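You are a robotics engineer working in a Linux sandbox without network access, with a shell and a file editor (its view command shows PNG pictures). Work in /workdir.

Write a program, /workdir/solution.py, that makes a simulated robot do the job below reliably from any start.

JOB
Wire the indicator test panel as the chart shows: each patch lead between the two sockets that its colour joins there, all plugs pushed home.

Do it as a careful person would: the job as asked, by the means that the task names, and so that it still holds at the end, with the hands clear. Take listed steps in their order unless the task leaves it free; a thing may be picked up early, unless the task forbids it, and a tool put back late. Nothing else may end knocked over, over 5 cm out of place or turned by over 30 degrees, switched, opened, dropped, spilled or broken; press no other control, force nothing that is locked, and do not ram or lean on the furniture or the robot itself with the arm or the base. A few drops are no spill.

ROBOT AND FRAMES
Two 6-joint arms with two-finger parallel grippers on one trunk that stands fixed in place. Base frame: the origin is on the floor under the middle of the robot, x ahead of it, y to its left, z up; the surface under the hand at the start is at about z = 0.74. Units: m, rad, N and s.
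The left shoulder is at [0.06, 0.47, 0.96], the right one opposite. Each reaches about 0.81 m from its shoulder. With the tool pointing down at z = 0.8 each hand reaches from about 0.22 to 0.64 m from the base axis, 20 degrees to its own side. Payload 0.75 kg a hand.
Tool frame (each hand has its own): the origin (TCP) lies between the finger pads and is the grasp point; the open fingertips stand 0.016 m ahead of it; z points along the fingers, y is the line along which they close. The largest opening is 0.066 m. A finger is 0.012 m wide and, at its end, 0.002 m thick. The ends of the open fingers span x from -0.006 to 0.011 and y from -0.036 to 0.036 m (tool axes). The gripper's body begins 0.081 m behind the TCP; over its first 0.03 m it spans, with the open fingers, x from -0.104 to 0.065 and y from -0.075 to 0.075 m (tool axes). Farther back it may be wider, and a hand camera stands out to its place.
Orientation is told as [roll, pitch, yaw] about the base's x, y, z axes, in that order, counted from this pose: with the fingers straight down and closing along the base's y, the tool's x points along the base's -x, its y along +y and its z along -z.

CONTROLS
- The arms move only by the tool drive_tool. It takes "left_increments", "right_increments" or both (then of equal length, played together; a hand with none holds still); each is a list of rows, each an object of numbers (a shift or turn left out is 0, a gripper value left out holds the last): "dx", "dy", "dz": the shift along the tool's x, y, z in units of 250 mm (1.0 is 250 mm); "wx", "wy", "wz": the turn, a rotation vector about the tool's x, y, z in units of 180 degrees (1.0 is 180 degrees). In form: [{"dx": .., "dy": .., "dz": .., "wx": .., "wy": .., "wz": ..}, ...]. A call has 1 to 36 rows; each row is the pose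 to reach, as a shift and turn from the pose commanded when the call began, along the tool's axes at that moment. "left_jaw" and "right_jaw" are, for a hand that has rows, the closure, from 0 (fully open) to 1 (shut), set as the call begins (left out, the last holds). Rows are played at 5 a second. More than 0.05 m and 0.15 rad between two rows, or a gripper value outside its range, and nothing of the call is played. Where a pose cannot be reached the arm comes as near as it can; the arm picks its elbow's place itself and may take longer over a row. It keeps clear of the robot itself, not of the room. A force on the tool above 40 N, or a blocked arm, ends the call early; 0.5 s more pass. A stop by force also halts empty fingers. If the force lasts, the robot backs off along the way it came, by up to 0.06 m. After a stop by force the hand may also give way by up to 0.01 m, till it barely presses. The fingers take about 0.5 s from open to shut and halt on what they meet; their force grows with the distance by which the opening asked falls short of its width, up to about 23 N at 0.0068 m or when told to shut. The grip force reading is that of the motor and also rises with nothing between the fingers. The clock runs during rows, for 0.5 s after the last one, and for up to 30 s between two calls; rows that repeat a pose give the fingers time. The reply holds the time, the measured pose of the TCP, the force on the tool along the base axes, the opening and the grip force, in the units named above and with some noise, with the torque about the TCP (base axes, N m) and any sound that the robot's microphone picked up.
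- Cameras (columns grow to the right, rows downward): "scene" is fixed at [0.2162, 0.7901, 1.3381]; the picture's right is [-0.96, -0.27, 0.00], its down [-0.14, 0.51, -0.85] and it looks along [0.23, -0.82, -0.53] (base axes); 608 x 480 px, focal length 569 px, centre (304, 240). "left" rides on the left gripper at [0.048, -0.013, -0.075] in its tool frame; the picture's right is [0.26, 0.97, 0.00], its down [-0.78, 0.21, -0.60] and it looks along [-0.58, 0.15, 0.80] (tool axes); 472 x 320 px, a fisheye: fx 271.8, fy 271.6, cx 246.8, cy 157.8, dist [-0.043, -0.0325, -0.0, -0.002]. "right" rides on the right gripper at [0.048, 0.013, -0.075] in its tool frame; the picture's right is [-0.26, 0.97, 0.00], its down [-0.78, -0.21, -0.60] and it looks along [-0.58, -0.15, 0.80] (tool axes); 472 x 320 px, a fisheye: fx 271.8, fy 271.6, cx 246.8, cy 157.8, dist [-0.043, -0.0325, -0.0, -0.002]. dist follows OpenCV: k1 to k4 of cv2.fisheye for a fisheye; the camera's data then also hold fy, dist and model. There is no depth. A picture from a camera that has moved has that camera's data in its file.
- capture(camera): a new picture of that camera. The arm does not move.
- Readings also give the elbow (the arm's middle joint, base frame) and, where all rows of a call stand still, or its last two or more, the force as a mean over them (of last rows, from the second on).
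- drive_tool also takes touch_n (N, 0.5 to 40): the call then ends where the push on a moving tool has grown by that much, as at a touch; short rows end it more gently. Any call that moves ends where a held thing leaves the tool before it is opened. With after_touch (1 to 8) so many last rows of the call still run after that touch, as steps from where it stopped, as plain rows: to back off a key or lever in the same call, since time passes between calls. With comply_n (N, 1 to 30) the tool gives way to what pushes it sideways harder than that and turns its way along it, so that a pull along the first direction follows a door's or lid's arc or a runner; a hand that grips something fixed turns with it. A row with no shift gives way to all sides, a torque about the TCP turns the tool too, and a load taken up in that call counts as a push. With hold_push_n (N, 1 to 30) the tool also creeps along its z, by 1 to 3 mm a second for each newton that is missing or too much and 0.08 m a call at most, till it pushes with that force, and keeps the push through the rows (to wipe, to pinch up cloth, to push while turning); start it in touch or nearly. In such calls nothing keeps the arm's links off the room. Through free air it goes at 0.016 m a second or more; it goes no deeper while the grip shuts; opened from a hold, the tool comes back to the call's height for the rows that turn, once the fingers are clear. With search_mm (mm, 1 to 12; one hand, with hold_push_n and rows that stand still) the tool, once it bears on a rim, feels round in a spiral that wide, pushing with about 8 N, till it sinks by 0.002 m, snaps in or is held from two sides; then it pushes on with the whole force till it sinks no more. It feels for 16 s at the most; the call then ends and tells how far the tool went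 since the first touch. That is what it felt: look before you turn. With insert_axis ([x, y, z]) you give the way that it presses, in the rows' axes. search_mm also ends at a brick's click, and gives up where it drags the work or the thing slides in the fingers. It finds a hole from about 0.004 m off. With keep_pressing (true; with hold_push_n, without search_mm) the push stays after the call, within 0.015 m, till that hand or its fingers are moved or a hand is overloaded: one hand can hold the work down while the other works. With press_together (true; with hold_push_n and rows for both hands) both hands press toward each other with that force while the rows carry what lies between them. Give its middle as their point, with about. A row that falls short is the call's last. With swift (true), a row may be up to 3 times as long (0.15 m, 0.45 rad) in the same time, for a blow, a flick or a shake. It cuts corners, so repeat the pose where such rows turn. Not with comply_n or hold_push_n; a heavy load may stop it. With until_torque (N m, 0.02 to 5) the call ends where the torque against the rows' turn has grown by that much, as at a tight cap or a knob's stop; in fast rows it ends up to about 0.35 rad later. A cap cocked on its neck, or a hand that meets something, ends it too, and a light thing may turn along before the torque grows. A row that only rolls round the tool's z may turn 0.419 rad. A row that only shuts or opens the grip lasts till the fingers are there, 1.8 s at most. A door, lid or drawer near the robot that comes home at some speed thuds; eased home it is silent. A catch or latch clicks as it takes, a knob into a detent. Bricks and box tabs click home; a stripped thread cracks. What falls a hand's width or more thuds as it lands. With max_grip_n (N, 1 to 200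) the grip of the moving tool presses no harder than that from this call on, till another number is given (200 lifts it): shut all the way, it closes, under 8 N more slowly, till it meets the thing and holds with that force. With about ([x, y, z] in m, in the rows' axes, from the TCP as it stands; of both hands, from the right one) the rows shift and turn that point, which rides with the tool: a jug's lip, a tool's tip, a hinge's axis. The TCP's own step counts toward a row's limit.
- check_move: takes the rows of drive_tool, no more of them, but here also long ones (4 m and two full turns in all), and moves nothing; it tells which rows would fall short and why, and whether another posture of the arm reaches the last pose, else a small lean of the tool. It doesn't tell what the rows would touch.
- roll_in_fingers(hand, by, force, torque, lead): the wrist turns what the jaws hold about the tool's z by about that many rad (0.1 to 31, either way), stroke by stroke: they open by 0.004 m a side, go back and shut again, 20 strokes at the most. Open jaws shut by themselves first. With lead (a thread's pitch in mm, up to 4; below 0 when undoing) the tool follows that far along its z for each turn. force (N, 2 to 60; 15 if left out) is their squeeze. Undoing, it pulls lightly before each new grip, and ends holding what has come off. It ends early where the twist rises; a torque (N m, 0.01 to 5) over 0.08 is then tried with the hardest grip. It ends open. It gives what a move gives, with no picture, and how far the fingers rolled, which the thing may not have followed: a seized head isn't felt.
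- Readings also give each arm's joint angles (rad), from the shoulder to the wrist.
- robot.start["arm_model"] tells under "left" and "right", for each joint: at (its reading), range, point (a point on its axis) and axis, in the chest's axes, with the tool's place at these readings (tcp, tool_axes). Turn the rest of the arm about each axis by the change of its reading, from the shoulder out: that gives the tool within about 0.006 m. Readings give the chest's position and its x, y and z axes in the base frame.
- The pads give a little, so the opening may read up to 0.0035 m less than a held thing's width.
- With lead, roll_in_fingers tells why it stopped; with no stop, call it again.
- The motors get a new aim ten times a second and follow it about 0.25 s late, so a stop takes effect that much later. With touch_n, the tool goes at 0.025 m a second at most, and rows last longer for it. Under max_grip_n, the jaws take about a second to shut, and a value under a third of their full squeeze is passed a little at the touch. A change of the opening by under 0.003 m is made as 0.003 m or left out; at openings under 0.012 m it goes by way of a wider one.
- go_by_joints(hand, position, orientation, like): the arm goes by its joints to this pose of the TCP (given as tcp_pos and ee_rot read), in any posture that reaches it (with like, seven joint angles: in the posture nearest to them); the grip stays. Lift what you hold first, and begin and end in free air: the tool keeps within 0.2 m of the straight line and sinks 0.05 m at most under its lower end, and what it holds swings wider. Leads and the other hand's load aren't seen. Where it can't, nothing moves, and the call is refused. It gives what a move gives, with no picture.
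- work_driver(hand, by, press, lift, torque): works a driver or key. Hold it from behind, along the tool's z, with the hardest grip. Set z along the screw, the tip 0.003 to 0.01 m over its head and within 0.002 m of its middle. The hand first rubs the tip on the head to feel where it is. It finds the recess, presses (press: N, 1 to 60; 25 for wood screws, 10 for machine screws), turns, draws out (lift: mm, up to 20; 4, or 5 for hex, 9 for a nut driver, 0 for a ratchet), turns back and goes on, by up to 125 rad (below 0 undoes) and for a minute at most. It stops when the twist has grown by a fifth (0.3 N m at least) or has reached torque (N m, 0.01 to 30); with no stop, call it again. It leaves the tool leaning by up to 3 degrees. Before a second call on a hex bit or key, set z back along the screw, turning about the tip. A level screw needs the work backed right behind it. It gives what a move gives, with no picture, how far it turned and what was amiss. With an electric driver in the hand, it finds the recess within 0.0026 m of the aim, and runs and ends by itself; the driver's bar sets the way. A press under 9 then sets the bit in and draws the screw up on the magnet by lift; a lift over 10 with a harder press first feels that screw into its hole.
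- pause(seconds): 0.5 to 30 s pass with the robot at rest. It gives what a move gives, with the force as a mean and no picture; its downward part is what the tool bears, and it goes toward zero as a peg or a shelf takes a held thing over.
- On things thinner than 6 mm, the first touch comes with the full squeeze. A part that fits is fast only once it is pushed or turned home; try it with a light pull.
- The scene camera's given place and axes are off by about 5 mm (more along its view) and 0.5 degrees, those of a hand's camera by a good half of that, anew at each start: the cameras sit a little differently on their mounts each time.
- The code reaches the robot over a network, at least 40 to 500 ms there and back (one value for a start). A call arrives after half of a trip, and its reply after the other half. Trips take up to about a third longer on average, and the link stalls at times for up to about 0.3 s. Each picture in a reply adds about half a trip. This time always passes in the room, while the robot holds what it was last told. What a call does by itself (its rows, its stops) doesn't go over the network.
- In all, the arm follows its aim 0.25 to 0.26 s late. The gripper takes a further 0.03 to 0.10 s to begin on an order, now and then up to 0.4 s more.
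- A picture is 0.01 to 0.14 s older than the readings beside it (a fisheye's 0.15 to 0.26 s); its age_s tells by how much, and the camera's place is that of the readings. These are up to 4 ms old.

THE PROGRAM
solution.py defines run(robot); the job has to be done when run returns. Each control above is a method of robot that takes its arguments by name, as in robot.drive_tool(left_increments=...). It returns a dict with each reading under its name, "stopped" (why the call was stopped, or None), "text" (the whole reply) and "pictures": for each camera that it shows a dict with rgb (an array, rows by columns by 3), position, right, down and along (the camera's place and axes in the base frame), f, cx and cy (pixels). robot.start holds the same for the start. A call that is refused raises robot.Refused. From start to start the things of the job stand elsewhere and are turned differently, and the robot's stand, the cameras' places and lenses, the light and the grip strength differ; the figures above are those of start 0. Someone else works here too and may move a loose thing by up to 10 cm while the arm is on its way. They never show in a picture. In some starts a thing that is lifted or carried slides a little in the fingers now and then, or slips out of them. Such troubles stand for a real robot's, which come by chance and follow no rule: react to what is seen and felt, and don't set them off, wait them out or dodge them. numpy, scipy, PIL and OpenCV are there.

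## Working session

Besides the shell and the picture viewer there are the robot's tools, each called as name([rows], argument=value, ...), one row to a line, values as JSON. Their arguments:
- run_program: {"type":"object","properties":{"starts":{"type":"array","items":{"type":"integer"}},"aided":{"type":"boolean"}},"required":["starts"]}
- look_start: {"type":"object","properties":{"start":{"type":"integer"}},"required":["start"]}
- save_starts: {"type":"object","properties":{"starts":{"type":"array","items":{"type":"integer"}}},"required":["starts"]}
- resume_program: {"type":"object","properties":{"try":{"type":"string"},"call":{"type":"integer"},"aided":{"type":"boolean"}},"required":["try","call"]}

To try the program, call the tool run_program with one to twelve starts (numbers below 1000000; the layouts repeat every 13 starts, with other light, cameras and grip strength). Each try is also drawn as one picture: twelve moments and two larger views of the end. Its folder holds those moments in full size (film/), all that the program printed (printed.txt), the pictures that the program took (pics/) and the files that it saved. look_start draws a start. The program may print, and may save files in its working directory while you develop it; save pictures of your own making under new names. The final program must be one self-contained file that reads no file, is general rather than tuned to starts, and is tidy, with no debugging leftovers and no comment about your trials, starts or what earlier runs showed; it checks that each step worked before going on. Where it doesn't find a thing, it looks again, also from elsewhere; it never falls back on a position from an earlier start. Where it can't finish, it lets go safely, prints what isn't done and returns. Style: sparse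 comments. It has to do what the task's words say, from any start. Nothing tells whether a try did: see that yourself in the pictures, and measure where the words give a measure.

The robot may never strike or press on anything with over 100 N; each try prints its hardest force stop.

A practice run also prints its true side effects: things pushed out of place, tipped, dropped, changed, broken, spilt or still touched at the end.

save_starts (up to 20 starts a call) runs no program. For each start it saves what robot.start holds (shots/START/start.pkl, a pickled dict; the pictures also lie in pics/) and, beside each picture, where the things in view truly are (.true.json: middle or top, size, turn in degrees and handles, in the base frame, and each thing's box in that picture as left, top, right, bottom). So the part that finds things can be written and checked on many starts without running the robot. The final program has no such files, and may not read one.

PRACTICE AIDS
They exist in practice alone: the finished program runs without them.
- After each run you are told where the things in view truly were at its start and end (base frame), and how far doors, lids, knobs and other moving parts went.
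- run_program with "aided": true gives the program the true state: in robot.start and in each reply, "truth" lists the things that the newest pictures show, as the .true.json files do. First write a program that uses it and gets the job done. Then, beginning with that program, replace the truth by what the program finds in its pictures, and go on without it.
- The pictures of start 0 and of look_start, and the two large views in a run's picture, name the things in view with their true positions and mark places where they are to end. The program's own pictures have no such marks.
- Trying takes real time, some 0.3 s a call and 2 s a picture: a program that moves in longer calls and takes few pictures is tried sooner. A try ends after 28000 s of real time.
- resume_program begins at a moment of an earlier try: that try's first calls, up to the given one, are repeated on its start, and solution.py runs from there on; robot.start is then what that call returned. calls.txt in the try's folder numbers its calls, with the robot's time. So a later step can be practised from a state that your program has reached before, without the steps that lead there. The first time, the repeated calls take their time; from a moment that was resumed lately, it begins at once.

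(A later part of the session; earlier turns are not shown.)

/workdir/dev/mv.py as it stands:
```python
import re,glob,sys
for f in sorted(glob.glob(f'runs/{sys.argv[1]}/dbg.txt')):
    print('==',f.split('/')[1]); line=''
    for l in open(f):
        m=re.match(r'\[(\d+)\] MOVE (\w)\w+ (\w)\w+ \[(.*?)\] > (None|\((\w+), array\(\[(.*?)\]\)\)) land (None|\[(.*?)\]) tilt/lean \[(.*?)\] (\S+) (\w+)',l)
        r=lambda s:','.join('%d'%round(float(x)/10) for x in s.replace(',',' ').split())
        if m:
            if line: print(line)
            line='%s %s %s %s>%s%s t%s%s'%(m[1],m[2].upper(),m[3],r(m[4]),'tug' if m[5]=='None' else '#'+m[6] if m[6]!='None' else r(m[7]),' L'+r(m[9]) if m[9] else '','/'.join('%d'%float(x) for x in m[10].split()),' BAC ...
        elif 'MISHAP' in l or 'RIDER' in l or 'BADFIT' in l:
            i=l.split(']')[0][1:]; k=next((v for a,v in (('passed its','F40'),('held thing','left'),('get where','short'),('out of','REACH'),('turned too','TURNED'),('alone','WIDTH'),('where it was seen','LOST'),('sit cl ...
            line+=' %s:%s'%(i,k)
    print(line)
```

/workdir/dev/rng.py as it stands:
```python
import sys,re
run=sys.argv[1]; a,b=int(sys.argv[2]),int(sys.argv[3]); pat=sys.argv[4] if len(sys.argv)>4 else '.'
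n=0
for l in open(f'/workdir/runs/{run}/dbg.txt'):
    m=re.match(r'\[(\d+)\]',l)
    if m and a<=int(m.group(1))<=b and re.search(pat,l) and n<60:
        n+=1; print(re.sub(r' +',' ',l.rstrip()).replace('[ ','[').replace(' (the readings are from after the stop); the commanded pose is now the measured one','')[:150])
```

```bash
cd /workdir; cat dev/vw.py; cat dev/lib.py; cat dev/exp.sh; cat dev/explib.py
```

```text
exec(open('/workdir/dev/lib.py').read())
ims=[]; half=int(sys.argv[1])
for a in sys.argv[2:]:
    run,idx=a.split(':'); idx=[int(x) for x in idx.split(',')]
    vs=load_views(f'runs/{run}/views.pkl')
    for k in idx:
        i,n,v,P,A,w,t=min(vs,key=lambda v:abs(v[0]-k))
        im=np.ascontiguousarray(cv2.resize(crop(v,P+A@np.array([0,0,0.0]),half,1,1.4),(300,300),interpolation=cv2.INTER_CUBIC)); cv2.putText(im,'%s/%d'%(run[-2:],i),(3,14),0,0.5,(255,0,255)); ims.append(im)
sheet(ims,5)
import pickle, sys, glob, time
exec(''.join(open(f).read() for f in sorted(glob.glob('/workdir/src/*.py'))))
sys.path.insert(0,'/workdir/dev')
from mont import mont, overlay
np.set_printoptions(precision=1, suppress=True, linewidth=200)
LOG={}
plog=lambda *a: None
tstr=lambda p: ""
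def load_views(path):
    out=[]
    for i,n,d,P,A,w,t in pickle.load(open(path,'rb')):
        v=View.__new__(View)
        if 'rgb' not in d:
            if LOG.get('path')!=path: LOG.update(path=path,log=pickle.load(open(path.replace('views.pkl','log.pkl'),'rb')))
            v=View(LOG['log'][i][2]['pictures'][n]); v.__dict__.update(d)
            if n!='scene': v.clear[finger_mask(v.placed(A.T@(v.position-P),A.T@v.axes),w)]=0
        v.__dict__.update(d); out.append((i,n,v,P,A,w,t))
    return out
def crop(v, centre, half=60, scale=4, gain=1.0, im=None):
    u=np.round(v.project(centre)).astype(int); s=1 if im is None else im.shape[1]//v.rgb.shape[1]
    src=v.rgb if im is None else im
    pad=cv2.copyMakeBorder(src,400*s,400*s,400*s,400*s,cv2.BORDER_CONSTANT)
    c=pad[(u[1]-half+400)*s:(u[1]+half+400)*s,(u[0]-half+400)*s:(u[0]+half+400)*s]
    c=cv2.resize(c,(2*half*scale,)*2,interpolation=cv2.INTER_CUBIC)
    return np.clip(c[::-1,::-1]*float(gain),0,255).astype(np.uint8)
def load_fits(pattern, kind):
    out=[]
    for f in sorted(glob.glob(f'/workdir/runs/{pattern}/fits.pkl')):
        for k,i,vd,gd,ex,t in pickle.load(open(f,'rb')):
            if k==kind:
                v=View.__new__(View); v.__dict__.update(vd); out.append((f.split('/')[-2][-2:],i,v,Plug(gd['colour'],gd['front'],gd['axis']),ex,t))
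    return out
def show_fit(v,fit,half=60,scale=2.5):
    im=cv2.resize(v.rgb,None,fx=4,fy=4,interpolation=cv2.INTER_CUBIC)
    px,nm=plug_outline(v,fit.plug,plug_contour((v.position-fit.plug.front)@fit.plug.axis))
    for p,a,b in zip(px,fit.visible,fit.inliers):
        if a: cv2.circle(im,tuple(np.round(p*4+1.5).astype(int)),2,(255,255,255) if b else (255,0,255),-1)
    u=np.round(v.project(fit.plug.at(-0.017))*4).astype(int); h=half*4
    c=cv2.copyMakeBorder(im,1600,1600,1600,1600,0)[u[1]+1600-h:u[1]+1600+h,u[0]+1600-h:u[0]+1600+h]
    return np.ascontiguousarray(cv2.resize(c,(int(2*half*scale),)*2,interpolation=cv2.INTER_AREA)[::-1,::-1])
def sheet(ims,c=4):
    ims=list(ims)+[0*ims[0]]*(-len(ims)%c); cv2.imwrite('/workdir/view/m.png',np.vstack([np.hstack(ims[i:i+c]) for i in range(0,len(ims),c)])[...,::-1])
#!/bin/bash
# exp.sh run call file : the run's own program up to that call, then experiment(hand...) from the file
cd /workdir
grep -v "^RESUME = " runs/$1/solution.py > solution.py
cat $3 >> solution.py
cat >> solution.py <<F

RESUME = ('/workdir/runs/$1/log.pkl', $2)
_drive = Hand.drive
def _patched(self, *a, **k):
    r = _drive(self, *a, **k)
    if len(REC.log) - 1 == $2:
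        open('dbg.txt', 'w').close(); experiment(self); raise Diverged()
    return r
Hand.drive = _patched
F
python3 -c "import solution"
D = np.radians
VIEWS = []
def setup(robot):
    hands = [Hand(robot, n) for n in ('left', 'right')]
    for h in hands:
        h.jump(np.array([0.30, 0.36 * h.side, 1.0]), tool_axes(D(15)))
    v = View(robot.capture(camera='scene')['pictures']['scene']); org = np.array([0.55, 0.0, 0.74]); v = v.placed(v.position - org, v.axes)
    f = locate_by_face(v, np.zeros(3), variances(0.1, 0.2, 0.01, 0.005, 0.005, 0.1), (0.09, 0.2, 0.02, 0))
    org = org - f.x[:3]; org[2] = 0.74; plog('origin', org * 1000, np.degrees(f.x[3:6]))
    for h in hands:
        h.origin = org; h.seen_at = h.pose()
    return hands, org
def calib(h):
    vs = []
    for p, t in (([-0.25, 0.15, 0.22], 5), ([-0.2, 0.08, 0.16], -15)):
        h.move((np.array(p) * [1, h.side, 1], tool_axes(D(t)))); vs.append(h.snap())
    mp, sh = fit_mount(vs[0], np.max([v.rgb.mean(2) for v in vs], 0), h.width); plog('mount', (mp - h.mount[0]) * 1000, sh)
    h.mount = (mp, h.mount[1])
    for p, t in (([-0.22, 0.12, 0.16], 10), ([-0.12, 0.12, 0.07], 20)):
        go(h, np.array(p) * [1, h.side, 1], tool_axes(D(t))); look(h)
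def go(h, p, R, **kw):
    r = h.move((p, R), **kw); P, A = h.pose(); plog('go', p * 1000, 'err', (P - p) * 1000, np.degrees(turn_between(R, A)), 'F', h.force, 'w', h.width); return r
def look(h, quiet=False):
    P0, A0 = h.pose(); v = h.look(); P, A = h.pose(); f = h.face_fit
    if not quiet or not h.located: plog('look', h.located, 'corr', (P - P0) * 1000, np.degrees(turn_between(A0, A)), 'sd', np.sqrt(np.diag(h.cov))[:3] * 1000, f and (int(f.inliers.sum()), round(float(f.share), 2), round(float(f.surprise), 1)))
    VIEWS.append((len(REC.log) - 1, h.name, v, P, A, h.width, REC.truth))
    return v
def dump():
    pickle.dump([(i, n, dict(v.__dict__), P, A, w, t) for i, n, v, P, A, w, t in VIEWS], open('views.pkl', 'wb'))
def true_plug(colour, near, org):
    ts = [t for t in REC.truth if t['name'] == colour + ' banana plug']
    if not ts: return None
    return min(ts, key=lambda t: np.linalg.norm(np.array(t['centre']) - org - near))
def tstr(colour, near, org):
    t = true_plug(colour, near, org); return t and ((np.array(t['centre']) - org) * 1000, t['yaw'], t['tilt'])
```

```bash
cd /workdir; python3 dev/rng.py 018_start97 724 830 'press|STOP|squeeze|socket|TEXT|go l' | cut -c1-130; python3 dev/vw.py 70 018_start97:724,729,748,773,828
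```

```text
[724] socket 2 gap 6.2521 [-0.4 0.3] [0.8 1. ] 0.96 53 TRUE [-26.2 100.9 40. ] 1 91
[725] go l [-54. 106.5 49.8] err [0.8 1.2 -0.8] [0. 0.1 -0.2] F [11. -8.9 -3.4] w 0.0222
[727] go l [-49. 106.5 49.8] err [-0.5 -0.9 -0.1] [0. -0.2 -0.2] F [-8.5 7.8 2. ] w 0.0222
[729] go l [-46. 106.5 49.8] err [-0.1 -0.6 0.8] [0.1 -0.2 -0.1] F [-9.7 7.6 2.1] w 0.0222
[730] squeeze 0.0065
[732] go l [-42. 106.5 49.8] err [-2.3 -1.1 0.5] [0.1 0.1 0.1] F [-15.6 8.7 2.3] w 0.007
[733] press 8.0 miss [7.4 1.5 -0.7] F [-3.8 -2.9 -2. ] 0.0074 False TRUE [-25.2 100.9 40. ] 1 90
[734] press 11.0 miss [6.8 0.2 -0. ] F [-12.4 0.9 -0.3] 0.0074 False TRUE [-24.2 101.9 39. ] 0 91
[735] press 14.0 miss [6.1 0.4 -0.1] F [-19. 3.3 -0.1] 0.0074 False TRUE [-23.2 101.9 40. ] 0 91
[736] press 17.0 miss [5.2 0.4 -0.4] F [-21.8 2.7 -2. ] 0.0074 False TRUE [-23.2 101.9 40. ] -1 91
[737] press 20.0 miss [4.8 0.6 0. ] F [-16.6 -4.2 0.8] 0.0074 False TRUE [-23.2 101.9 40. ] 0 91
[738] press 23.0 miss [4.6 0.8 0.2] F [-25.5 0.5 -0.7] 0.0074 False TRUE [-22.2 101.9 40. ] 0 91
[739] press 26.0 miss [4.3 0.9 0.2] F [-31.9 3. -1.6] 0.0074 False TRUE [-22.2 101.9 40. ] 0 91
[740] press 29.0 miss [4.2 1.1 0.2] F [-35.7 5.3 -2.7] 0.0074 False TRUE [-22.2 101.9 40. ] 0 91
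[741] STOPPED stopped in row 6 (left hand): the force on the tool passed its limit at 40 N
[743] go l [-70. 104.9 120. ] err [0.5 0.9 -2.5] [-0.2 0. -0. ] F [10.2 -8.6 -3.4] w 0.0222
[745] go l [-65.8 106.5 109.8] err [-1.5 -0.2 -3.4] [0.2 0.6 0.1] F [-9. 8.2 0.9] w 0.0363
[747] go l [-35.8 106.5 79.8] err [-0.8 1.1 -0.8] [0.3 0.3 0.1] F [-7.8 6.1 3.1] w 0.0363
[748] socket 2 gap 3.489 [-0. 0.] [-0.4 0.2] 1.0 55 TRUE [-23.2 101.9 40. ] 0 91
[749] go l [-51.2 106.5 49.8] err [1.3 0. 0.6] [-0.1 -0.4 -0.2] F [1.1 0. 4.2] w 0.0222
[751] go l [-46.2 106.5 49.8] err [-0.6 0.2 -0.5] [-0. -0.2 -0.3] F [-9.5 7.1 2.7] w 0.0222
[753] go l [-43.2 106.5 49.8] err [-0.1 0. -0.7] [0.2 -0.1 0.1] F [-10.3 7.4 2.1] w 0.0222
[754] squeeze 0.0065
[756] go l [-39.2 106.5 49.8] err [-3.9 -1. -1.2] [-0.1 0.8 0.4] F [-14.1 4.6 4. ] w 0.0059
[757] press 8.0 miss [7.3 1.5 1.8] F [-15.4 5.5 1.7] 0.0059 False TRUE [-23.2 100.9 40. ] 1 91
[758] press 11.0 miss [7.3 1.7 0.7] F [-9.2 -3.1 -1.6] 0.0059 False TRUE [-23.2 100.9 40. ] 1 90
[759] press 14.0 miss [7.1 0.9 0.3] F [-15.7 -1.8 -4.8] 0.0059 False TRUE [-23.2 101.9 40. ] 0 89
[760] press 17.0 miss [6.8 1.1 0.1] F [-28. 6.1 -5.6] 0.0059 False TRUE [-22.2 100.9 40. ] 0 89
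[761] press 20.0 miss [6.7 1.2 -0. ] F [-19.3 -2.7 -5.5] 0.0059 False TRUE [-22.2 100.9 40. ] 0 89
[762] press 23.0 miss [6.6 1.4 0.1] F [-29.9 3.7 -7.5] 0.0059 False TRUE [-22.2 100.9 40. ] 0 89
[763] press 26.0 miss [6.5 1.5 0. ] F [-34.4 4.5 -9. ] 0.0059 False TRUE [-22.2 100.9 40. ] 0 89
[764] press 29.0 miss [6.3 1.8 0.1] F [-32.1 2.5 -6.4] 0.0059 False TRUE [-22.2 100.9 40. ] 0 89
[765] press 32.0 miss [3.9 2. -1.5] F [-31.6 0.4 -6.5] 0.009 False TRUE [-22.2 100.9 40. ] 1 90
[766] STOPPED stopped in row 3 (left hand): the force on the tool passed its limit at 40 N
[768] go l [-70. 104.5 120. ] err [0.2 0.3 -5.7] [0.1 0.1 -0.3] F [10.4 -9.1 -4.2] w 0.0215
[770] go l [-65.8 106.5 109.8] err [-3.7 -0.1 -4.6] [0.1 0.5 0.1] F [-8. 8.3 1.8] w 0.0355
[772] go l [-35.8 106.5 79.8] err [0.2 2.2 0.8] [0.3 0.1 -0.1] F [-8.5 6.1 2.6] w 0.0355
[773] socket 2 gap 3.5274 [0. 0.1] [-0.5 0.2] 1.0 55 TRUE [-23.2 101.9 40. ] 0 91
[774] go l [-51.3 106.5 49.8] err [1.3 0.5 1. ] [0.1 -0.3 -0. ] F [1.3 -0.3 3.7] w 0.0215
[776] go l [-46.3 106.5 49.8] err [-0.6 0.1 -0.8] [0.1 0.2 -0.2] F [-9.8 7.7 3.1] w 0.0215
[778] go l [-43.3 106.5 49.8] err [-0.2 0.8 -1.1] [-0. 0.2 -0.1] F [-8.9 6.3 2.8] w 0.0215
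[779] squeeze 0.0035
[781] go l [-39.3 106.5 49.8] err [-3.7 -1.8 -1.2] [0.2 0.6 0.3] F [-18.7 8.4 4.9] w 0.0062
[782] press 8.0 miss [6.9 2.1 1.7] F [-5.8 -1.3 2.1] 0.0062 False TRUE [-23.2 100.9 40. ] 2 91
[783] press 11.0 miss [6. 1.6 1.5] F [-18.2 4.8 -3.7] 0.0062 False TRUE [-23.2 100.9 40. ] 1 91
[784] press 14.0 miss [4.9 1.7 0.3] F [-10.9 -5.4 -5.1] 0.0066 False TRUE [-23.2 101.9 40. ] 0 89
[785] press 17.0 miss [4.7 1.6 0.3] F [-23.9 3.6 -8.6] 0.0066 False TRUE [-23.2 101.9 40. ] -1 89
[786] press 20.0 miss [4.4 1.7 0.4] F [-20.5 -1.5 -5.8] 0.0066 False TRUE [-23.2 101.9 40. ] -1 89
[787] STOPPED stopped in row 12 (left hand): the force on the tool passed its limit at 40 N
[789] go l [-70. 104.6 120. ] err [-0.3 -0.2 -4.7] [0.1 0.5 -0.4] F [10.6 -8.6 -3.3] w 0.0218
[791] go l [-65.8 106.5 109.8] err [-1.4 5.4 -3.1] [0.4 0.4 0.1] F [-8.4 8.4 0.6] w 0.0359
[793] go l [-35.8 106.5 79.8] err [-1.6 -1.9 -1. ] [0.1 0.1 0.2] F [-9. 7. 2.7] w 0.0359
[794] socket 2 gap 3.4763 [0. 0.1] [-0.4 0.6] 0.98 54 TRUE [-23.2 101.9 40. ] 0 91
[795] go l [-51.2 106.5 49.8] err [1.8 -2.4 0.3] [-0.1 0. 0. ] F [1.5 -1.2 3.8] w 0.0218
[797] go l [-46.2 106.5 49.8] err [-0. -0.2 0.3] [-0.1 -0. -0.1] F [-9.8 7.4 2.2] w 0.0218
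[799] go l [-43.2 106.5 49.8] err [-0.3 -0.1 -0.1] [-0. -0.1 -0.2] F [-8.9 6.7 2.6] w 0.0218
[800] squeeze 0.0035
[802] go l [-39.2 106.5 49.8] err [-3.2 -1. -1.1] [0.3 0.4 -0.1] F [-22.9 13.6 6.2] w 0.0062
[803] press 8.0 miss [6.4 1.7 1. ] F [-9.9 2. 3.3] 0.0062 False TRUE [-23.2 100.9 40. ] 2 91
[804] press 11.0 miss [5.9 2. 1.1] F [-15.4 3. -0.6] 0.0066 False TRUE [-23.2 100.9 40. ] 1 91
```

View /workdir/view/m.png

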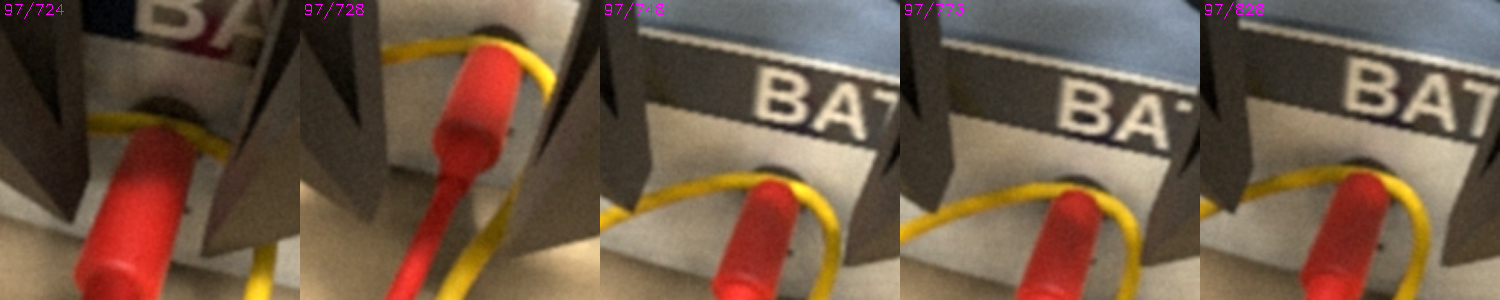

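```bash
cd /workdir; python3 dev/rng.py 018_start97 684 724 'lying|held|measured|RIDER|feed|grip|MISHAP|BADFIT' | cut -c1-140; python3 dev/vw.py 110 018_start97:690,695,698,702,704,706,708,710,712,722
```

```text
[686] lying [-177.6 145.4 6.6] [-40.3 0. ] 1.0 49 TRUE [-186.2 139.9 7. ] -40 90
[688] lying [-177.3 145.8 6.8] [-40.7 0.2] 1.0 55 TRUE [-186.2 139.9 7. ] -40 90
[690] lying [-177.2 145.6 6.9] [-40.6 0.3] 1.0 55 TRUE [-186.2 139.9 7. ] -40 90
[693] lying [-177. 145.7 6.9] [-40.4 0.2] 0.93 51 TRUE [-186.2 139.9 7. ] -40 90
[693] before grip [3.6 -0.3 10.5]
[694] grip 0.0117
[696] held tip [-160.4 126.7 26.5] mid [-181.3 145.4 26.7] yp [-41.8 -0.3] x [-0.3 0.2 0.2] 1.0 35 1.0 TRUE [-190.2 139.9 26. ] -42 90
[696] measured [-160.4 126.7 26.5] yp [-41.8 -0.3] x [-0.6 0.1 0.5] -0.2428 1.0 False
[700] held tip [-73.9 105.1 36.6] mid [-101.9 105.5 36.4] yp [-0.9 0.5] x [-0.2 0.2 0.1] 0.97 34 0.9 TRUE [-111.2 99.9 36. ] -1 90
[700] RIDER -20.3637 -17.9446 0.97
[702] held tip [-98. 106.5 39.5] mid [-126. 107.1 39.4] yp [-1.2 0.2] x [-0.2 0. 0.2] 1.0 35 1.1 TRUE [-135.2 101.9 39. ] -1 90
[702] RIDER -20.4287 -16.0668 1.0
[704] held tip [-123.5 107.6 44.6] mid [-151.5 107.9 44.4] yp [-0.6 0.3] x [-0.2 0.1 0.2] 1.0 35 0.8 TRUE [-160.2 102.9 44. ] -1 90
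[704] measured [-123.5 107.6 44.6] yp [-0.6 0.3] x [-0.2 0.1 0.1] 1.0031 1.0 False
[706] held tip [-37.6 104.1 36.5] mid [-65.6 104.1 36.6] yp [0. -0.2] x [-0.3 0.1 0.3] 1.0 35 0.9 TRUE [-74.2 98.9 36. ] 0 89
[708] held tip [-16.2 108. 39.1] mid [-44.2 108. 39.1] yp [0. -0.] x [-0.3 0.1 0.2] 1.0 35 0.7 TRUE [-53.2 102.9 39. ] 0 90
[710] held tip [-7.7 107.1 40.8] mid [-35.7 107.1 40.7] yp [0.1 0.2] x [-0.3 0.1 0.2] 1.0 35 0.8 TRUE [-44.2 101.9 41. ] 0 90
[712] held tip [-4.3 106.5 40. ] mid [-32.3 106.5 39.9] yp [0. 0.2] x [-0.3 0.1 0.1] 0.94 33 0.7 TRUE [-40.2 101.9 40. ] 0 90
[714] held tip [-1.8 107.4 40.3] mid [-29.8 107.3 40.4] yp [0.2 -0.3] x [-0.3 0.1 0.1] 1.0 35 0.6 TRUE [-38.2 101.9 40. ] 0 89
[715] feed 0.0 3 depth 0.0214 off [0.5 -0.1] TRUE [-36.2 101.9 40. ] 0 89
[716] feed 2.5 3 depth 0.7655 off [-0.4 -0.1] TRUE [-35.2 101.9 40. ] 0 89
[717] feed 5.0 3 depth 1.1629 off [-0.8 0.1] TRUE [-35.2 100.9 40. ] 0 89
[718] feed 5.0 3 depth 4.5568 off [-0.7 0.4] TRUE [-31.2 100.9 41. ] 0 89
[719] feed 5.0 3 depth 7.4244 off [-0.6 0.4] TRUE [-28.2 100.9 40. ] 0 89
[720] feed 5.0 3 depth 10.1045 off [-0.8 0.3] TRUE [-26.2 100.9 40. ] 0 89
[722] held tip [9.8 106.2 41. ] mid [-18.2 105.9 40.9] yp [0.5 0.2] x [-0.3 0.1 0.2] 1.0 35 0.7 TRUE [-26.2 100.9 40. ] 0 89
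```

View /workdir/view/m.png

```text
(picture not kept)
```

```bash
cd /workdir; cat src/30_plug.py
```

```text
# ---------------------------------------------------------------- the plugs

PIN, BODY, RELIEF = 0.016, 0.029, 0.011
RADIUS, ROUNDING, RELIEF_RADII = 0.0062, 0.0003, (0.0042, 0.0026)
LYING_Z = 0.0064


class Plug:
    """Where a plug is: the middle of its body's front, and the direction of its pin."""

    def __init__(self, colour, front, axis):
        self.colour, self.front, self.axis = colour, np.array(front, float), unit(axis)

    def at(self, ahead):
        return self.front + ahead * self.axis

    @property
    def yaw(self):
        return np.arctan2(self.axis[1], self.axis[0])

    @property
    def middle(self):
        return self.at(-BODY / 2)

    def near(self, other, distance):
        return np.linalg.norm(self.middle - other.middle) < distance

    def carried(self, place, axes):
        """From the frame of a tool at this pose to the frame that the pose is given in."""
        return Plug(self.colour, place + axes @ self.front, axes @ self.axis)

    def seen_from(self, place, axes):
        return self.carried(-axes.T @ place, axes.T)


def backdrop(rgb, colour):
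    """An image that is dark where it has the colour."""
    r, g, b = np.moveaxis(rgb.astype(np.float32), -1, 0)
    return {"black": np.minimum(r, 130), "red": 1.35 * g - r, "green": r - g, "yellow": 1.6 * b - (r + g) / 2}[colour]


def plug_contour(camera_ahead):
    """Rows of (way ahead, radius, angle from the camera's side, end) for a plug's outline; end is 0 along the sides."""
    rows = []
    for side in (1, -1):
        rows += [(-share * BODY, RADIUS, side, 0) for share in np.linspace(0.08, 0.92, 10)]
        rows += [(-BODY - share * RELIEF, np.interp(share, (0, 1), RELIEF_RADII), side, 0) for share in np.linspace(0.4, 0.9, 5)]
    beyond_front, beyond_rear = np.pi * (camera_ahead > 0), np.pi * (camera_ahead < -BODY)
    rows += [(-ROUNDING, RADIUS - ROUNDING, angle + beyond_front, 1) for angle in np.linspace(-1.3, 1.3, 15)]
    rows += [(ROUNDING - BODY, RADIUS - ROUNDING, angle + beyond_rear, -1) for angle in np.outer((1, -1), np.linspace(0.93, 1.33, 5)).ravel()]
    return np.array(rows).T


def plug_outline(view, plug, contour):
    ahead, radius, angle, end = contour
    offset = view.position - plug.front
    toward = offset - (offset @ plug.axis) * plug.axis
    taper = np.where(ahead < -BODY, (RELIEF_RADII[0] - RELIEF_RADII[1]) / RELIEF, 0.0)
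    grazing = np.arccos(np.clip((radius - taper * (ahead - offset @ plug.axis)) / np.linalg.norm(toward), -1, 1))
    angle = np.where(end == 0, angle * grazing, angle)
    radial = np.outer(np.cos(angle), unit(toward)) + np.outer(np.sin(angle), np.cross(plug.axis, unit(toward)))
    points = plug.front + np.outer(ahead, plug.axis) + radius[:, None] * radial
    tangents = np.where(end[:, None] == 0, plug.axis + taper[:, None] * radial, np.cross(plug.axis, radial))
    normals = unit(np.cross(points - view.position, tangents))
    normals *= np.sign((normals * (0.3 * radial + np.outer(end, plug.axis))).sum(1))[:, None]
    return view.outline(points + ROUNDING * np.abs(end)[:, None] * normals, tangents, normals)


def fit_plug(view, guess, spreads, pivot=-BODY / 2, reaches=(10, 6, 3, 2, 1.5), start=None, up=Z):
    """Fits a plug's outline. spreads: how far it may be off along itself, sideways, up, in yaw and in pitch."""
    side = unit(np.cross(up, guess.axis))
    frame = np.column_stack([guess.axis, side, np.cross(guess.axis, side)])
    contour = plug_contour((view.position - guess.front) @ guess.axis)

    def moved(x):
        axis = unit(frame @ [1, x[3], x[4]])
        return Plug(guess.colour, guess.at(pivot) + frame @ x[:3] - pivot * axis, axis)

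    def outline(x):
        pixels, normals = plug_outline(view, moved(x), contour)
        return pixels + x[5] * normals, normals

    fit = EdgeFit(view, backdrop(view.rgb, guess.colour), outline, np.zeros(6), variances(spreads, 0.2), reaches, 2.5, start=start)
    fit.plug, fit.moved, fit.front_rim = moved(fit.x), moved, contour[3] > 0
    return fit


def best_fit(fits):
    return max(fits, key=lambda fit: fit.inliers.sum() - 0.1 * fit.surprise ** 2)


def fit_pin(view, body):
    """The fitted plug, pitched so that the tip of its grey pin is where it shows against the wood; or None."""
    red, _, blue = np.moveaxis(view.rgb.astype(np.float32) + 10, -1, 0)
    contour = np.array([(PIN - 0.0005, 0.0017, angle, 1) for angle in np.linspace(-0.9, 0.9, 7)]).T
    fit = EdgeFit(view, 100 * (red - blue) / (red + blue), lambda x: plug_outline(view, body.moved(x), contour),
                  body.x, 4 * body.cov, (6, 3, 2, 1.5), 1.5)
    plog('  pin', int(fit.inliers.sum()), round(fit.surprise, 1), np.degrees(fit.x[4] - body.x[4]))  #DBG
    return body.moved(fit.x) if fit.inliers.sum() >= 5 and fit.surprise < 2.2 else None


def riders(view, plug, foremost=0.013):
    """The points along a held plug at which another lead's cord hides it."""
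    aheads = np.arange(-BODY - RELIEF, foremost, 0.0005)
    axis = plug.front + aheads[:, None] * plug.axis
    aside = np.outer((aheads > 0.002 - BODY) & (aheads < -0.002), 0.6 * RADIUS * unit(np.cross(plug.axis, view.position - plug.middle)))
    lines = view.project(np.array([axis - aside, axis, axis + aside]))
    image = cv2.GaussianBlur(view.rgb, (0, 0), 1.0).astype(np.float32) / 80
    tint = view.pick(image, lines)
    bright = tint.max(axis=2) + 0.1
    around = view.pick(cv2.morphologyEx(image.max(axis=2), cv2.MORPH_CLOSE, disc(11)), lines) + 0.1
    shares = {**hues(tint), "black": (1 - bright / around) * (np.ptp(tint, axis=2) < 0.35 * bright)}
    hidden = np.any([share > 0.47 for colour, share in shares.items() if colour != plug.colour], axis=0) & view.sees(lines)
    RIDE[:] = [(float(np.sort((share * view.sees(lines)).max(axis=0))[-3]), c) for c, share in shares.items() if c != plug.colour]  #DBG
    return axis[cv2.erode(hidden.astype(np.uint8), np.ones((1, 3)), borderValue=0).any(axis=0)]
RIDE = []  #DBG
```

```bash
cd /workdir; python3 dev/rng.py 018_start103 0 2000 'socket 1 |socket 4 |MOVE' | cut -c1-120; python3 dev/mv.py '018_*' | cut -c1-260
```

```text
[35] MOVE left red [-73.2 40.1] > (0, array([-14.5, 251.5])) land [-145. 110.] tilt/lean [20. -0. -0.] 0.013 False
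[140] MOVE left red [-133.4 113.8] > (2, array([-14.5, 106.5])) land None tilt/lean [20. -0. -0.] 0.013 False
[208] MOVE left yellow [-141.6 -159.6] > (1, array([-14.5, 183.5])) land [-145. 80.] tilt/lean [30. -16. -0.] 0.013 Fals
[264] socket 1 gap 6.582 [-0.2 0.2] [0.2 1.3] 0.93 51 TRUE [-10.9 191.8 40. ] 0 90
[287] socket 1 gap 3.2233 [-0.1 0.1] [0.4 0.9] 0.98 54 TRUE [-8.9 191.8 40. ] 0 89
[310] socket 1 gap 2.3593 [-0.2 0. ] [0.3 0.5] 0.98 54 TRUE [-7.9 191.8 40. ] 0 90
[333] socket 1 gap 2.5411 [-0.3 0. ] [0.3 0.7] 0.93 51 TRUE [-6.9 191.8 40. ] 1 91
[367] MOVE left yellow [-126.2 68.6] > (4, array([-14.5, -38.5])) land None tilt/lean [20. -0. -20.] 0.013 False
[407] socket 4 gap 6.8273 [0. 0.1] [0. 0.4] 0.96 51 TRUE [-10.9 -30.2 40. ] 0 91
[430] socket 4 gap 3.5409 [-0. 0.1] [0.8 0.5] 0.95 52 TRUE [-8.9 -30.2 40. ] 1 90
[453] socket 4 gap 1.8146 [-0.1 0.1] [0.5 0.3] 0.96 53 TRUE [-6.9 -30.2 40. ] 1 89
[469] socket 4 gap 0.1583 [-0.1 0.2] [0.5 0.6] 0.91 50 TRUE [-4.9 -30.2 40. ] 1 90
[486] MOVE right green [-137.6 -57.7] > (None, array([-145., -270.])) land None tilt/lean [20. 0. 0.] 0.013 True
[523] MOVE right green [-184.3 -309.5] > (7, array([-14.5, -251.5])) land [-145. -150.] tilt/lean [20. 0. 0.] 0.013 Fals
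[615] MOVE right green [-131.6 -158.2] > (5, array([-14.5, -106.5])) land None tilt/lean [20. 0. 20.] 0.013 False
[685] MOVE left black [-68.4 266.2] > (3, array([-14.5, 38.5])) land [-145. -60.] tilt/lean [15. -0. -10.] 0.021 False
[780] MOVE right black [-127.7 3.5] > (6, array([-14.5, -183.5])) land None tilt/lean [25. 8. 0.] 0.009 False
[845] socket 1 gap 3.4092 [-0.1 0.1] [0.1 0.8] 0.95 52 TRUE [-7.9 191.8 40. ] 0 90
[867] socket 1 gap -0.088 [-0. 0.1] [0.4 0.6] 0.95 52 TRUE [-4.9 191.8 40. ] 1 90
[882] socket 4 gap 0.2012 [0.2 0.1] [-0.4 0.9] 0.96 53 TRUE [-4.9 -29.2 40. ] 0 90
== 018_start101
35 L b -14,21>#3 L-16,-10 t15/0/-10 106:F40
145 R b -15,-10>#6 t20/0/0
217 L r -11,8>#0 L-16,11 t20/0/0
298 L r -14,11>#2 t20/0/0 308:F40
325 L r -14,11>#2 t20/0/0
393 R y -15,-21>-16,-26 L-14,-10 t20/0/0
443 L y -16,-18>#1 L-16,8 t30/-16/0
527 L y -14,7>#4 t20/0/-20 580:F40
604 R g -8,-9>#7 L-14,-7 t20/8/0
711 R g -13,-8>#5 t20/0/10 764:F40
== 018_start103
35 L r -7,4>#0 L-14,11 t20/0/0 102:F40
140 L r -13,11>#2 t20/0/0
208 L y -14,-16>#1 L-14,8 t30/-16/0 280:F40 303:F40 326:F40 349:F40
367 L y -13,7>#4 t20/0/-20 423:F40 446:F40
486 R g -14,-6>-14,-27 t20/0/0 BACK 498:rider
523 R g -18,-31>#7 L-14,-15 t20/0/0 591:F40
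615 R g -13,-16>#5 t20/0/20
685 L b -7,27>#3 L-14,-6 t15/0/-10
780 R b -13,0>#6 t25/8/0 860:F40
== 018_start89
35 R g -10,-5>#7 L-16,-12 t25/0/0
121 R g -14,-12>#5 t20/0/20
188 L b -10,21>#3 L-16,-5 t20/0/-10 256:F40 278:F40 301:F40
325 R b -15,-3>#6 t25/0/0
403 L r -7,9>#0 L-16,10 t20/0/0
489 L r -13,9>#2 t15/0/0
560 R y -12,-22>#4 L-16,4 t20/0/30 631:F40 654:F40
678 L y -13,-2>#1 t20/0/0
== 018_start90
35 L r -7,4>#0 L-14,10 t20/0/0
122 L r -13,11>#2 t20/0/0
215 L y -14,-16>#1 L-14,8 t30/-8/0 284:F40 307:F40
331 L y -13,6>#4 t20/0/-20
399 R g -15,-6>-14,-22 t20/0/0 BACK
433 R g -18,-21>#7 L-14,-16 t20/0/0
521 R g -14,-15>#5 t20/0/20 572:F40
596 L b -7,27>#3 L-14,-6 t15/0/-10 664:F40
688 R b -13,2>#6 t30/8/0
== 018_start91
35 L r -10,4>#0 L-16,5 t15/0/0
117 L r -14,6>#2 t15/0/0
186 L y -8,-17>#1 L-16,5 t30/-8/0 258:F40
282 L y -14,4>#4 t20/0/-10
349 R g -12,-9>#7 L-16,-16 t20/8/0
435 R g -14,-15>#5 t25/0/20
504 L b -14,19>#3 L-19,-10 t15/0/0 598:F40
622 R b -17,-10>#6 t15/8/10 675:F40
== 018_start92
35 R g -8,-8>#5 L-16,-26 t25/0/10
121 R g -14,-23>#7 t20/0/0
190 R y -4,-20>tug L-11,-20 t20/0/0
223 R y -7,-18>tug L-14,-18 t20/0/0
256 R y -9,-15>-16,-6 L-16,-18 t20/0/0
306 L y -16,-6>#1 L-16,10 t20/0/0
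389 L y -14,9>#4 t20/0/-20
460 L b -5,25>#3 L-16,-6 t20/0/-10 531:F40
569 R b -14,-1>#6 t20/16/0
638 L r -12,6>#0 L-14,7 t20/0/0
724 L r -14,8>#2 t20/0/0
== 018_start93
35 L b -8,26>#3 L-19,-12 t15/0/0 102:F40 127:F40
151 R b -18,-10>#6 t20/8/10 204:F40
243 L r -5,4>tug L-8,-2 t15/0/0
276 L r -8,-1>#2 L-14,18 t15/-8/0
357 L r -11,17>#0 t15/0/0 408:F40
445 R y -5,-28>-14,-20 L-13,-6 t20/0/0
495 L y -15,-21>#4 L-14,6 t25/-16/-10 562:F40
586 L y -12,0>#1 t20/0/0
651 R g -3,-12>#5 L-14,-20 t30/8/20 716:F40 739:F40
763 R g -9,-14>#7 t20/0/0 817:F40
== 018_start94
35 L r -11,4>#0 L-16,10 t20/0/0
118 L r -15,11>#2 t20/0/0
186 R g -5,-14>#7 L-16,-11 t20/0/0 256:F40
280 R g -14,-12>#5 t20/0/10 333:F40
357 L b -3,18>#3 L-16,-4 t20/0/-10 424:F40
448 L b -13,-4>-16,-4 t20/0/0
482 R b -14,-6>#6 t15/16/10
552 R y -9,-20>#4 L-16,4 t20/0/30
639 L y -13,5>tug L-17,-1 t20/0/0
672 L y -20,3>#1 t20/0/0
== 018_start95
35 L y -11,-14>#1 L-19,5 t20/-8/0
157 L y -17,4>#4 t15/0/-10 173:TURNED
206 L y -14,-9>#4 t20/0/-10 261:F40 282:F40
306 R g -12,-4>#7 L-16,-16 t25/16/0
390 R g -13,-15>#5 t25/0/20 444:F40 466:F40 486:F40 507:F40
525 L b -10,23>#3 L-19,-10 t15/0/0 558:TURNED
591 L b -16,-4>#3 L-19,-10 t20/0/0 669:F40
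693 R b -16,-9>#6 t15/8/10 747:F40 771:F40 793:F40
817 L r -9,9>#0 L-14,8 t15/0/0
901 L r -13,9>#2 t15/0/0
== 018_start97
35 R g -7,-8>#7 L-19,-12 t20/8/0
120 R g -11,-6>#5 t25/0/10
214 R y -12,-20>#4 L-19,4 t20/0/30 286:F40
310 L y -16,3>#1 t20/0/0
387 L b -8,26>#3 L-18,-8 t15/0/-10
501 L b -15,1>tug L-22,1 t20/0/0
535 R b -24,-6>#6 t15/8/10
602 L r -11,7>#0 L-19,16 t20/0/0
684 L r -18,15>#2 t15/0/0 700:rider 702:rider 741:F40 766:F40 787:F40 810:F40 846:F40 868:F40 891:F40 954:F40 977:F40 1000:F40 1062:F40 1085:F40 1106:F40 1167:F40 1189:F40 1211:F40
== 018_start98
35 R g -9,-5>#7 L-16,-11 t20/16/0
124 R g -14,-12>#5 t20/0/20
195 R y -13,-19>-16,0 L-10,-16 t20/0/8
245 L y -16,0>#1 L-12,4 t20/0/0
333 L y -11,4>#4 t20/0/-20 383:F40
422 L b -13,23>#3 L-10,-8 t15/0/-10 494:F40
518 R b -7,-2>#6 t20/16/0 532:F40 534:F40 536:F40 539:SLIP
567 L r -13,10>#0 L-18,6 t20/0/0
650 R b -5,-9>#6 t20/16/0 661:SLIP
689 R b -4,-7>tug L-7,-14 t20/8/0
722 R b -8,-10>tug L-8,-17 t20/0/0 728:LOST
744 R b -8,-10>tug L-15,-10 t20/0/0
777 R b -16,-12>tug L-18,-8 t20/0/0
808 R b -18,-9>#6 t20/0/0 824:TURNED
857 R b -14,-18>#6 t20/0/0
929 L r -15,8>#2 t15/0/0
== 018_start99
35 R g -11,-8>#7 L-14,-12 t20/8/0 106:F40
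144 R g -14,-12>#5 t20/0/20 195:F40 217:F40
241 L b -14,19>#3 L-18,-4 t20/0/-10
355 R b -13,-6>#6 t20/8/0
424 L r -12,9>#0 L-14,16 t20/0/0
512 L r -12,15>#2 t15/0/0
586 R y -10,-28>#4 L-16,4 t25/0/30 653:F40
690 L y -15,-4>#1 t20/0/0
```

```bash
cd /workdir; python3 dev/rng.py 018_start103 333 367 '.' | cut -c1-140; python3 dev/rng.py 018_start103 845 868 'press|TEXT|STOP' | cut -c1-140;  python3 dev/rng.py 018_start98 518 545 '.' | cut -c1-150
```

```text
[333] socket 1 gap 2.5411 [-0.3 0. ] [0.3 0.7] 0.93 51 TRUE [-6.9 191.8 40. ] 1 91
[334] go l [-50.3 183.5 49.8] err [2.7 -1.3 3. ] [-0.5 -0.5 0. ] F [2.4 -1.6 4.2] w 0.0223
[336] go l [-45.3 183.5 49.8] err [-0.5 -0.2 -1. ] [0.1 0.1 0.1] F [-9.7 7. 2.6] w 0.0223
[338] go l [-42.3 183.5 49.8] err [-0.8 -0.2 -0.7] [0.1 0.1 0.1] F [-10.3 5.6 2. ] w 0.0223
[339] squeeze 0.0035
[341] go l [-38.3 183.5 49.8] err [-3.9 -0.7 -0.9] [0.2 0.3 0. ] F [-24.1 8.9 5. ] w 0.006
[342] press 8.0 miss [6.3 1. 0.8] F [-13.1 1. 0.8] 0.006 False TRUE [-6.9 191.8 40. ] 2 91
[343] press 11.0 miss [5.8 0.9 0.4] F [-13. 0.5 -0.8] 0.0062 False TRUE [-6.9 191.8 40. ] 1 90
[344] press 14.0 miss [4.7 0.8 0. ] F [-22.8 3.6 -3. ] 0.0066 False TRUE [-6.9 191.8 40. ] 1 89
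[345] press 17.0 miss [4.4 0.7 -0.2] F [-23.5 2.8 -2.3] 0.0066 False TRUE [-6.9 191.8 40. ] 0 89
[346] press 20.0 miss [4. 0.5 -0.3] F [-31.4 3. -2.9] 0.0067 False TRUE [-6.9 191.8 40. ] 0 89
[347] press 23.0 miss [3.7 0.7 -0.1] F [-30.6 3. -2.9] 0.0067 False TRUE [-6.9 191.8 40. ] 0 89
[348] TEXT ['heard: snap']
[348] press 26.0 miss [3. 0.9 0. ] F [-38.5 6.4 -4.5] 0.0067 True TRUE [-5.9 191.8 40. ] 0 89
[349] STOPPED stopped in row 5 (left hand): the force on the tool passed its limit at 40 N
[349] MISHAP the left arm stopped in row 5 (left hand): the force on the tool passed its limit at 40 N (the readings are from after the stop
[351] go l [-70. 182.9 120. ] err [1.6 0.2 -1.6] [0.1 0.1 -0.2] F [10. -7. -4.1] w 0.0217
[354] go l [-190. 270. 170.] err [-2. -0. -2.4] [0.4 0.5 0. ] F [-9.9 3.9 -1.4] w 0.0658
[356] go l [-190. 160. 170.] err [-0.9 1.8 -0.3] [-0.1 -0.1 0.2] F [-9.3 7.7 -0.9] w 0.0658
[358] go l [-190. 50. 170.] err [0.6 -0.3 -1.8] [-0.1 0.3 -0.1] F [-10.1 11.3 -2.6] w 0.0658
[361] go r [-190. -280. 170.] err [2.2 2.4 1.7] [0.2 -0.2 0. ] F [-7.7 -7.1 -0.8] w 0.066
[363] go r [-190. -170. 170.] err [0.7 0.9 0.1] [-0.2 -0. 0.2] F [-8.1 -10.6 -2.3] w 0.066
[365] go r [-190. -60. 170.] err [-1.2 -0.8 -0.9] [-0.2 0.4 -0.1] F [-10.1 -13.2 -2.2] w 0.066
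[367] seen yellow [-123.9 67.6] -22 55 0.013 {} TRUE [-116.9 76.8 7. ] -22 89
[367] seen green [-192.9 76.2] -152 55 0.013 {'y': 0.12, 'b': 0.07} TRUE [-186.9 84.8 8. ] -156 82
[367] seen green [-186.3 114.3] -140 54 0.017 {'r': 0.14, 'y': 0.07, 'b': 1.18} TRUE [-178.9 123.8 7. ] -142 87
[367] seen black [-66.5 264.9] -30 55 0.021 {'r': 0.17} TRUE [-58.9 273.8 6. ] -30 90
[367] seen black [-92.4 219.9] -30 54 0.021 {'r': 0.25, 'g': 0.29, 'b': 0.07} TRUE [-84.9 228.8 7. ] -30 90
[367] PLAN bgy yellow 3.6579 [0.2] [-14 -27]0.0 [-14 -21]0.0 [-14 -15]0.0 [-14 -13]0.0 [-16 -6]0.1 [-14 -4]0.0 [-14 0]0.0 [-14 2]0.0 [-10 6]
[367] MOVE left yellow [-126.2 68.6] > (4, array([-14.5, -38.5])) land None tilt/lean [20. -0. -20.] 0.013 False
[854] press 8.0 miss [7. 0.7 1. ] F [-16.7 3.9 -0.6] 0.006 False TRUE [-7.9 191.8 40. ] 2 90
[855] press 11.0 miss [5.9 0.7 0.3] F [-16.7 4. -3.3] 0.006 False TRUE [-6.9 191.8 40. ] 1 89
[856] press 14.0 miss [4.7 0.1 -0.3] F [-18.3 3.3 -4.1] 0.006 False TRUE [-5.9 191.8 40. ] 0 89
[857] press 17.0 miss [4. -0.1 -0.2] F [-26.7 5.7 -5.8] 0.0062 False TRUE [-4.9 191.8 41. ] -1 89
[858] press 20.0 miss [3.7 0.2 -0.1] F [-26.3 3.7 -4.4] 0.0062 False TRUE [-4.9 191.8 40. ] 0 89
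[859] press 23.0 miss [2.6 0.2 -0.6] F [-24.7 0.8 -4.3] 0.0065 False TRUE [-4.9 191.8 40. ] 0 89
[860] STOPPED stopped in row 11 (left hand): the force on the tool passed its limit at 40 N
[518] seen red [-124.7 105.9] 40 55 0.017 {'b': 0.05} TRUE [-128.9 104.6 7. ] 40 90
[518] seen red [-36.5 -1.9] 18 55 0.013 {} TRUE [-40.9 -2.4 7. ] 19 90
[518] seen black [-71.6 -22.9] -15 46 0.021 {'r': 0.78} TRUE [-76.9 -23.4 9. ] -17 79
[518] PLAN rb black 9.4121 [4.3] [-16 -27]0.0 [-16 -18]0.0 [-11 -16]0.3 [-10 -8]0.4 [-10 -7]1.0 [-19 -3]0.8 [-11 4]0.3 [-10 5]0.3 [-19 16]0.2 [-16 23]
[518] PLAN tug 4.2783 3.7896
[518] MOVE right black [-74. -22.2] > (6, array([-14.5, -183.5])) land None tilt/lean [20. 16. 0.] 0.021 False
[519] go r [-86.5 -39.6 76.1] err [0.2 0.3 -1.4] [0. 0.5 -0.2] F [-8.7 -13. 2.1] w 0.0357
[520] lying [-72. -22.5 8. ] [-15.5 -7.9] 0.69 38 TRUE [-76.9 -23.4 9. ] -17 79
[521] go r [-84.6 -30.9 49.1] err [0.6 0.2 0.5] [-0.1 -0.4 0.1] F [-9.7 -13.7 2.9] w 0.0357
[522] lying [-68.9 -22.6 4.5] [-15.7 -3.9] 0.82 45 TRUE [-76.9 -23.4 9. ] -17 79
[523] go r [-80.9 -28.7 37.1] err [0.3 -0.6 -0.1] [0.2 0.1 -0.3] F [-11.4 -16.1 2.3] w 0.0357
[524] lying [-71.3 -22.4 7.5] [-15.1 -7.6] 0.75 41 TRUE [-76.9 -23.4 9. ] -17 79
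[525] go r [-81.8 -23.3 21.1] err [-0.6 -2.5 -0.2] [-0.2 0.1 -0.3] F [-10.3 -14.1 4.2] w 0.0218
[526] go r [-81.7 -23. 20.1] err [-0.4 -1.6 0.4] [-0.2 0.1 0.1] F [-4.1 -6.5 8.2] w 0.022
[527] lying [-67.8 -23.1 4.5] [-15.2 -4.1] 0.71 39 TRUE [-76.9 -23.4 9. ] -17 79
[527] before grip [2. 0.5 16.4]
[528] grip 0.0116
[529] go r [-80.1 -31.3 41.1] err [-1.8 -0. -11.5] [-0.6 0.2 -0.1] F [11.5 15.3 -7.5] w 0.0116
[530] look r False corr [0. 0. 0.1] [-0. 0.1 -0. ] sd [1. 1. 0.9] None
[530] held tip [-40.9 -36.7 12.3] mid [-68.1 -30.1 14.1] yp [-13.6 -3.7] x [0.2 -0.1 0.5] 0.41 12 0.9 TRUE [-76.9 -31.4 18. ] -13 81
[530] pin 1 0.0 -0.0672
[530] measured [-43.6 -36.3 16.8] yp [-13.6 2.9] x [-2.5 -0.3 0.5] 6.7407 0.67 False
[531] go r [-81.6 -31. 76.6] err [1.2 -2.6 -3. ] [-0.1 0.2 0.1] F [0.8 1.6 -7.4] w 0.0116
[532] STOPPED stopped in row 7 (right hand): the force on the tool passed its limit at 40 N
[532] MISHAP the right arm stopped in row 7 (right hand): the force on the tool passed its limit at 40 N (the readings are from after the stop)
[533] go r [-104. -99.7 90.2] err [0.7 -0.2 -0.2] [0. 0. -0.3] F [8.6 12.9 -4.6] w 0.0127
[534] STOPPED stopped in row 3 (right hand): the force on the tool passed its limit at 42 N
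[534] MISHAP the right arm stopped in row 3 (right hand): the force on the tool passed its limit at 42 N (the readings are from after the stop)
[535] go r [-114.8 -105. 88.7] err [-0.1 -0.6 0.5] [-0.3 0.1 -0.1] F [0.9 0. -0.8] w 0.0031
[536] STOPPED stopped in row 5 (right hand): the force on the tool passed its limit at 40 N
[536] MISHAP the right arm stopped in row 5 (right hand): the force on the tool passed its limit at 40 N (the readings are from after the stop)
[537] go r [-119. -115.7 84.4] err [1. 0.8 2. ] [-0.1 -0.1 -0. ] F [3. 6.5 -4.2] w 0.0032
[538] go r [-99.4 -75. 70.7] err [1.3 -8.7 -11.9] [-1.7 1.2 -0.6] F [-10.4 -13.9 1.4] w 0.003
[539] go r [-99.4 -75. 38.7] err [-0.3 0.3 0.7] [-0.1 0.3 -0. ] F [1.8 2.5 3.5] w 0.003
[539] MISHAP the black plug has slipped from the fingers
[541] go r [-99.8 -75. 120. ] err [0.3 3.6 8.6] [0.5 -0.5 -0. ] F [0. -1.1 -5.5] w 0.022
[543] go r [-65.8 -183.5 109.8] err [-0.9 -2.6 -5.5] [-0.4 0.6 -0.1] F [-8. -8.7 0.1] w 0.036
[545] go r [-35.8 -183.5 79.8] err [-1.4 -0.9 -0.5] [-0.3 0. -0.1] F [-9.8 -7.4 2.9] w 0.036
```

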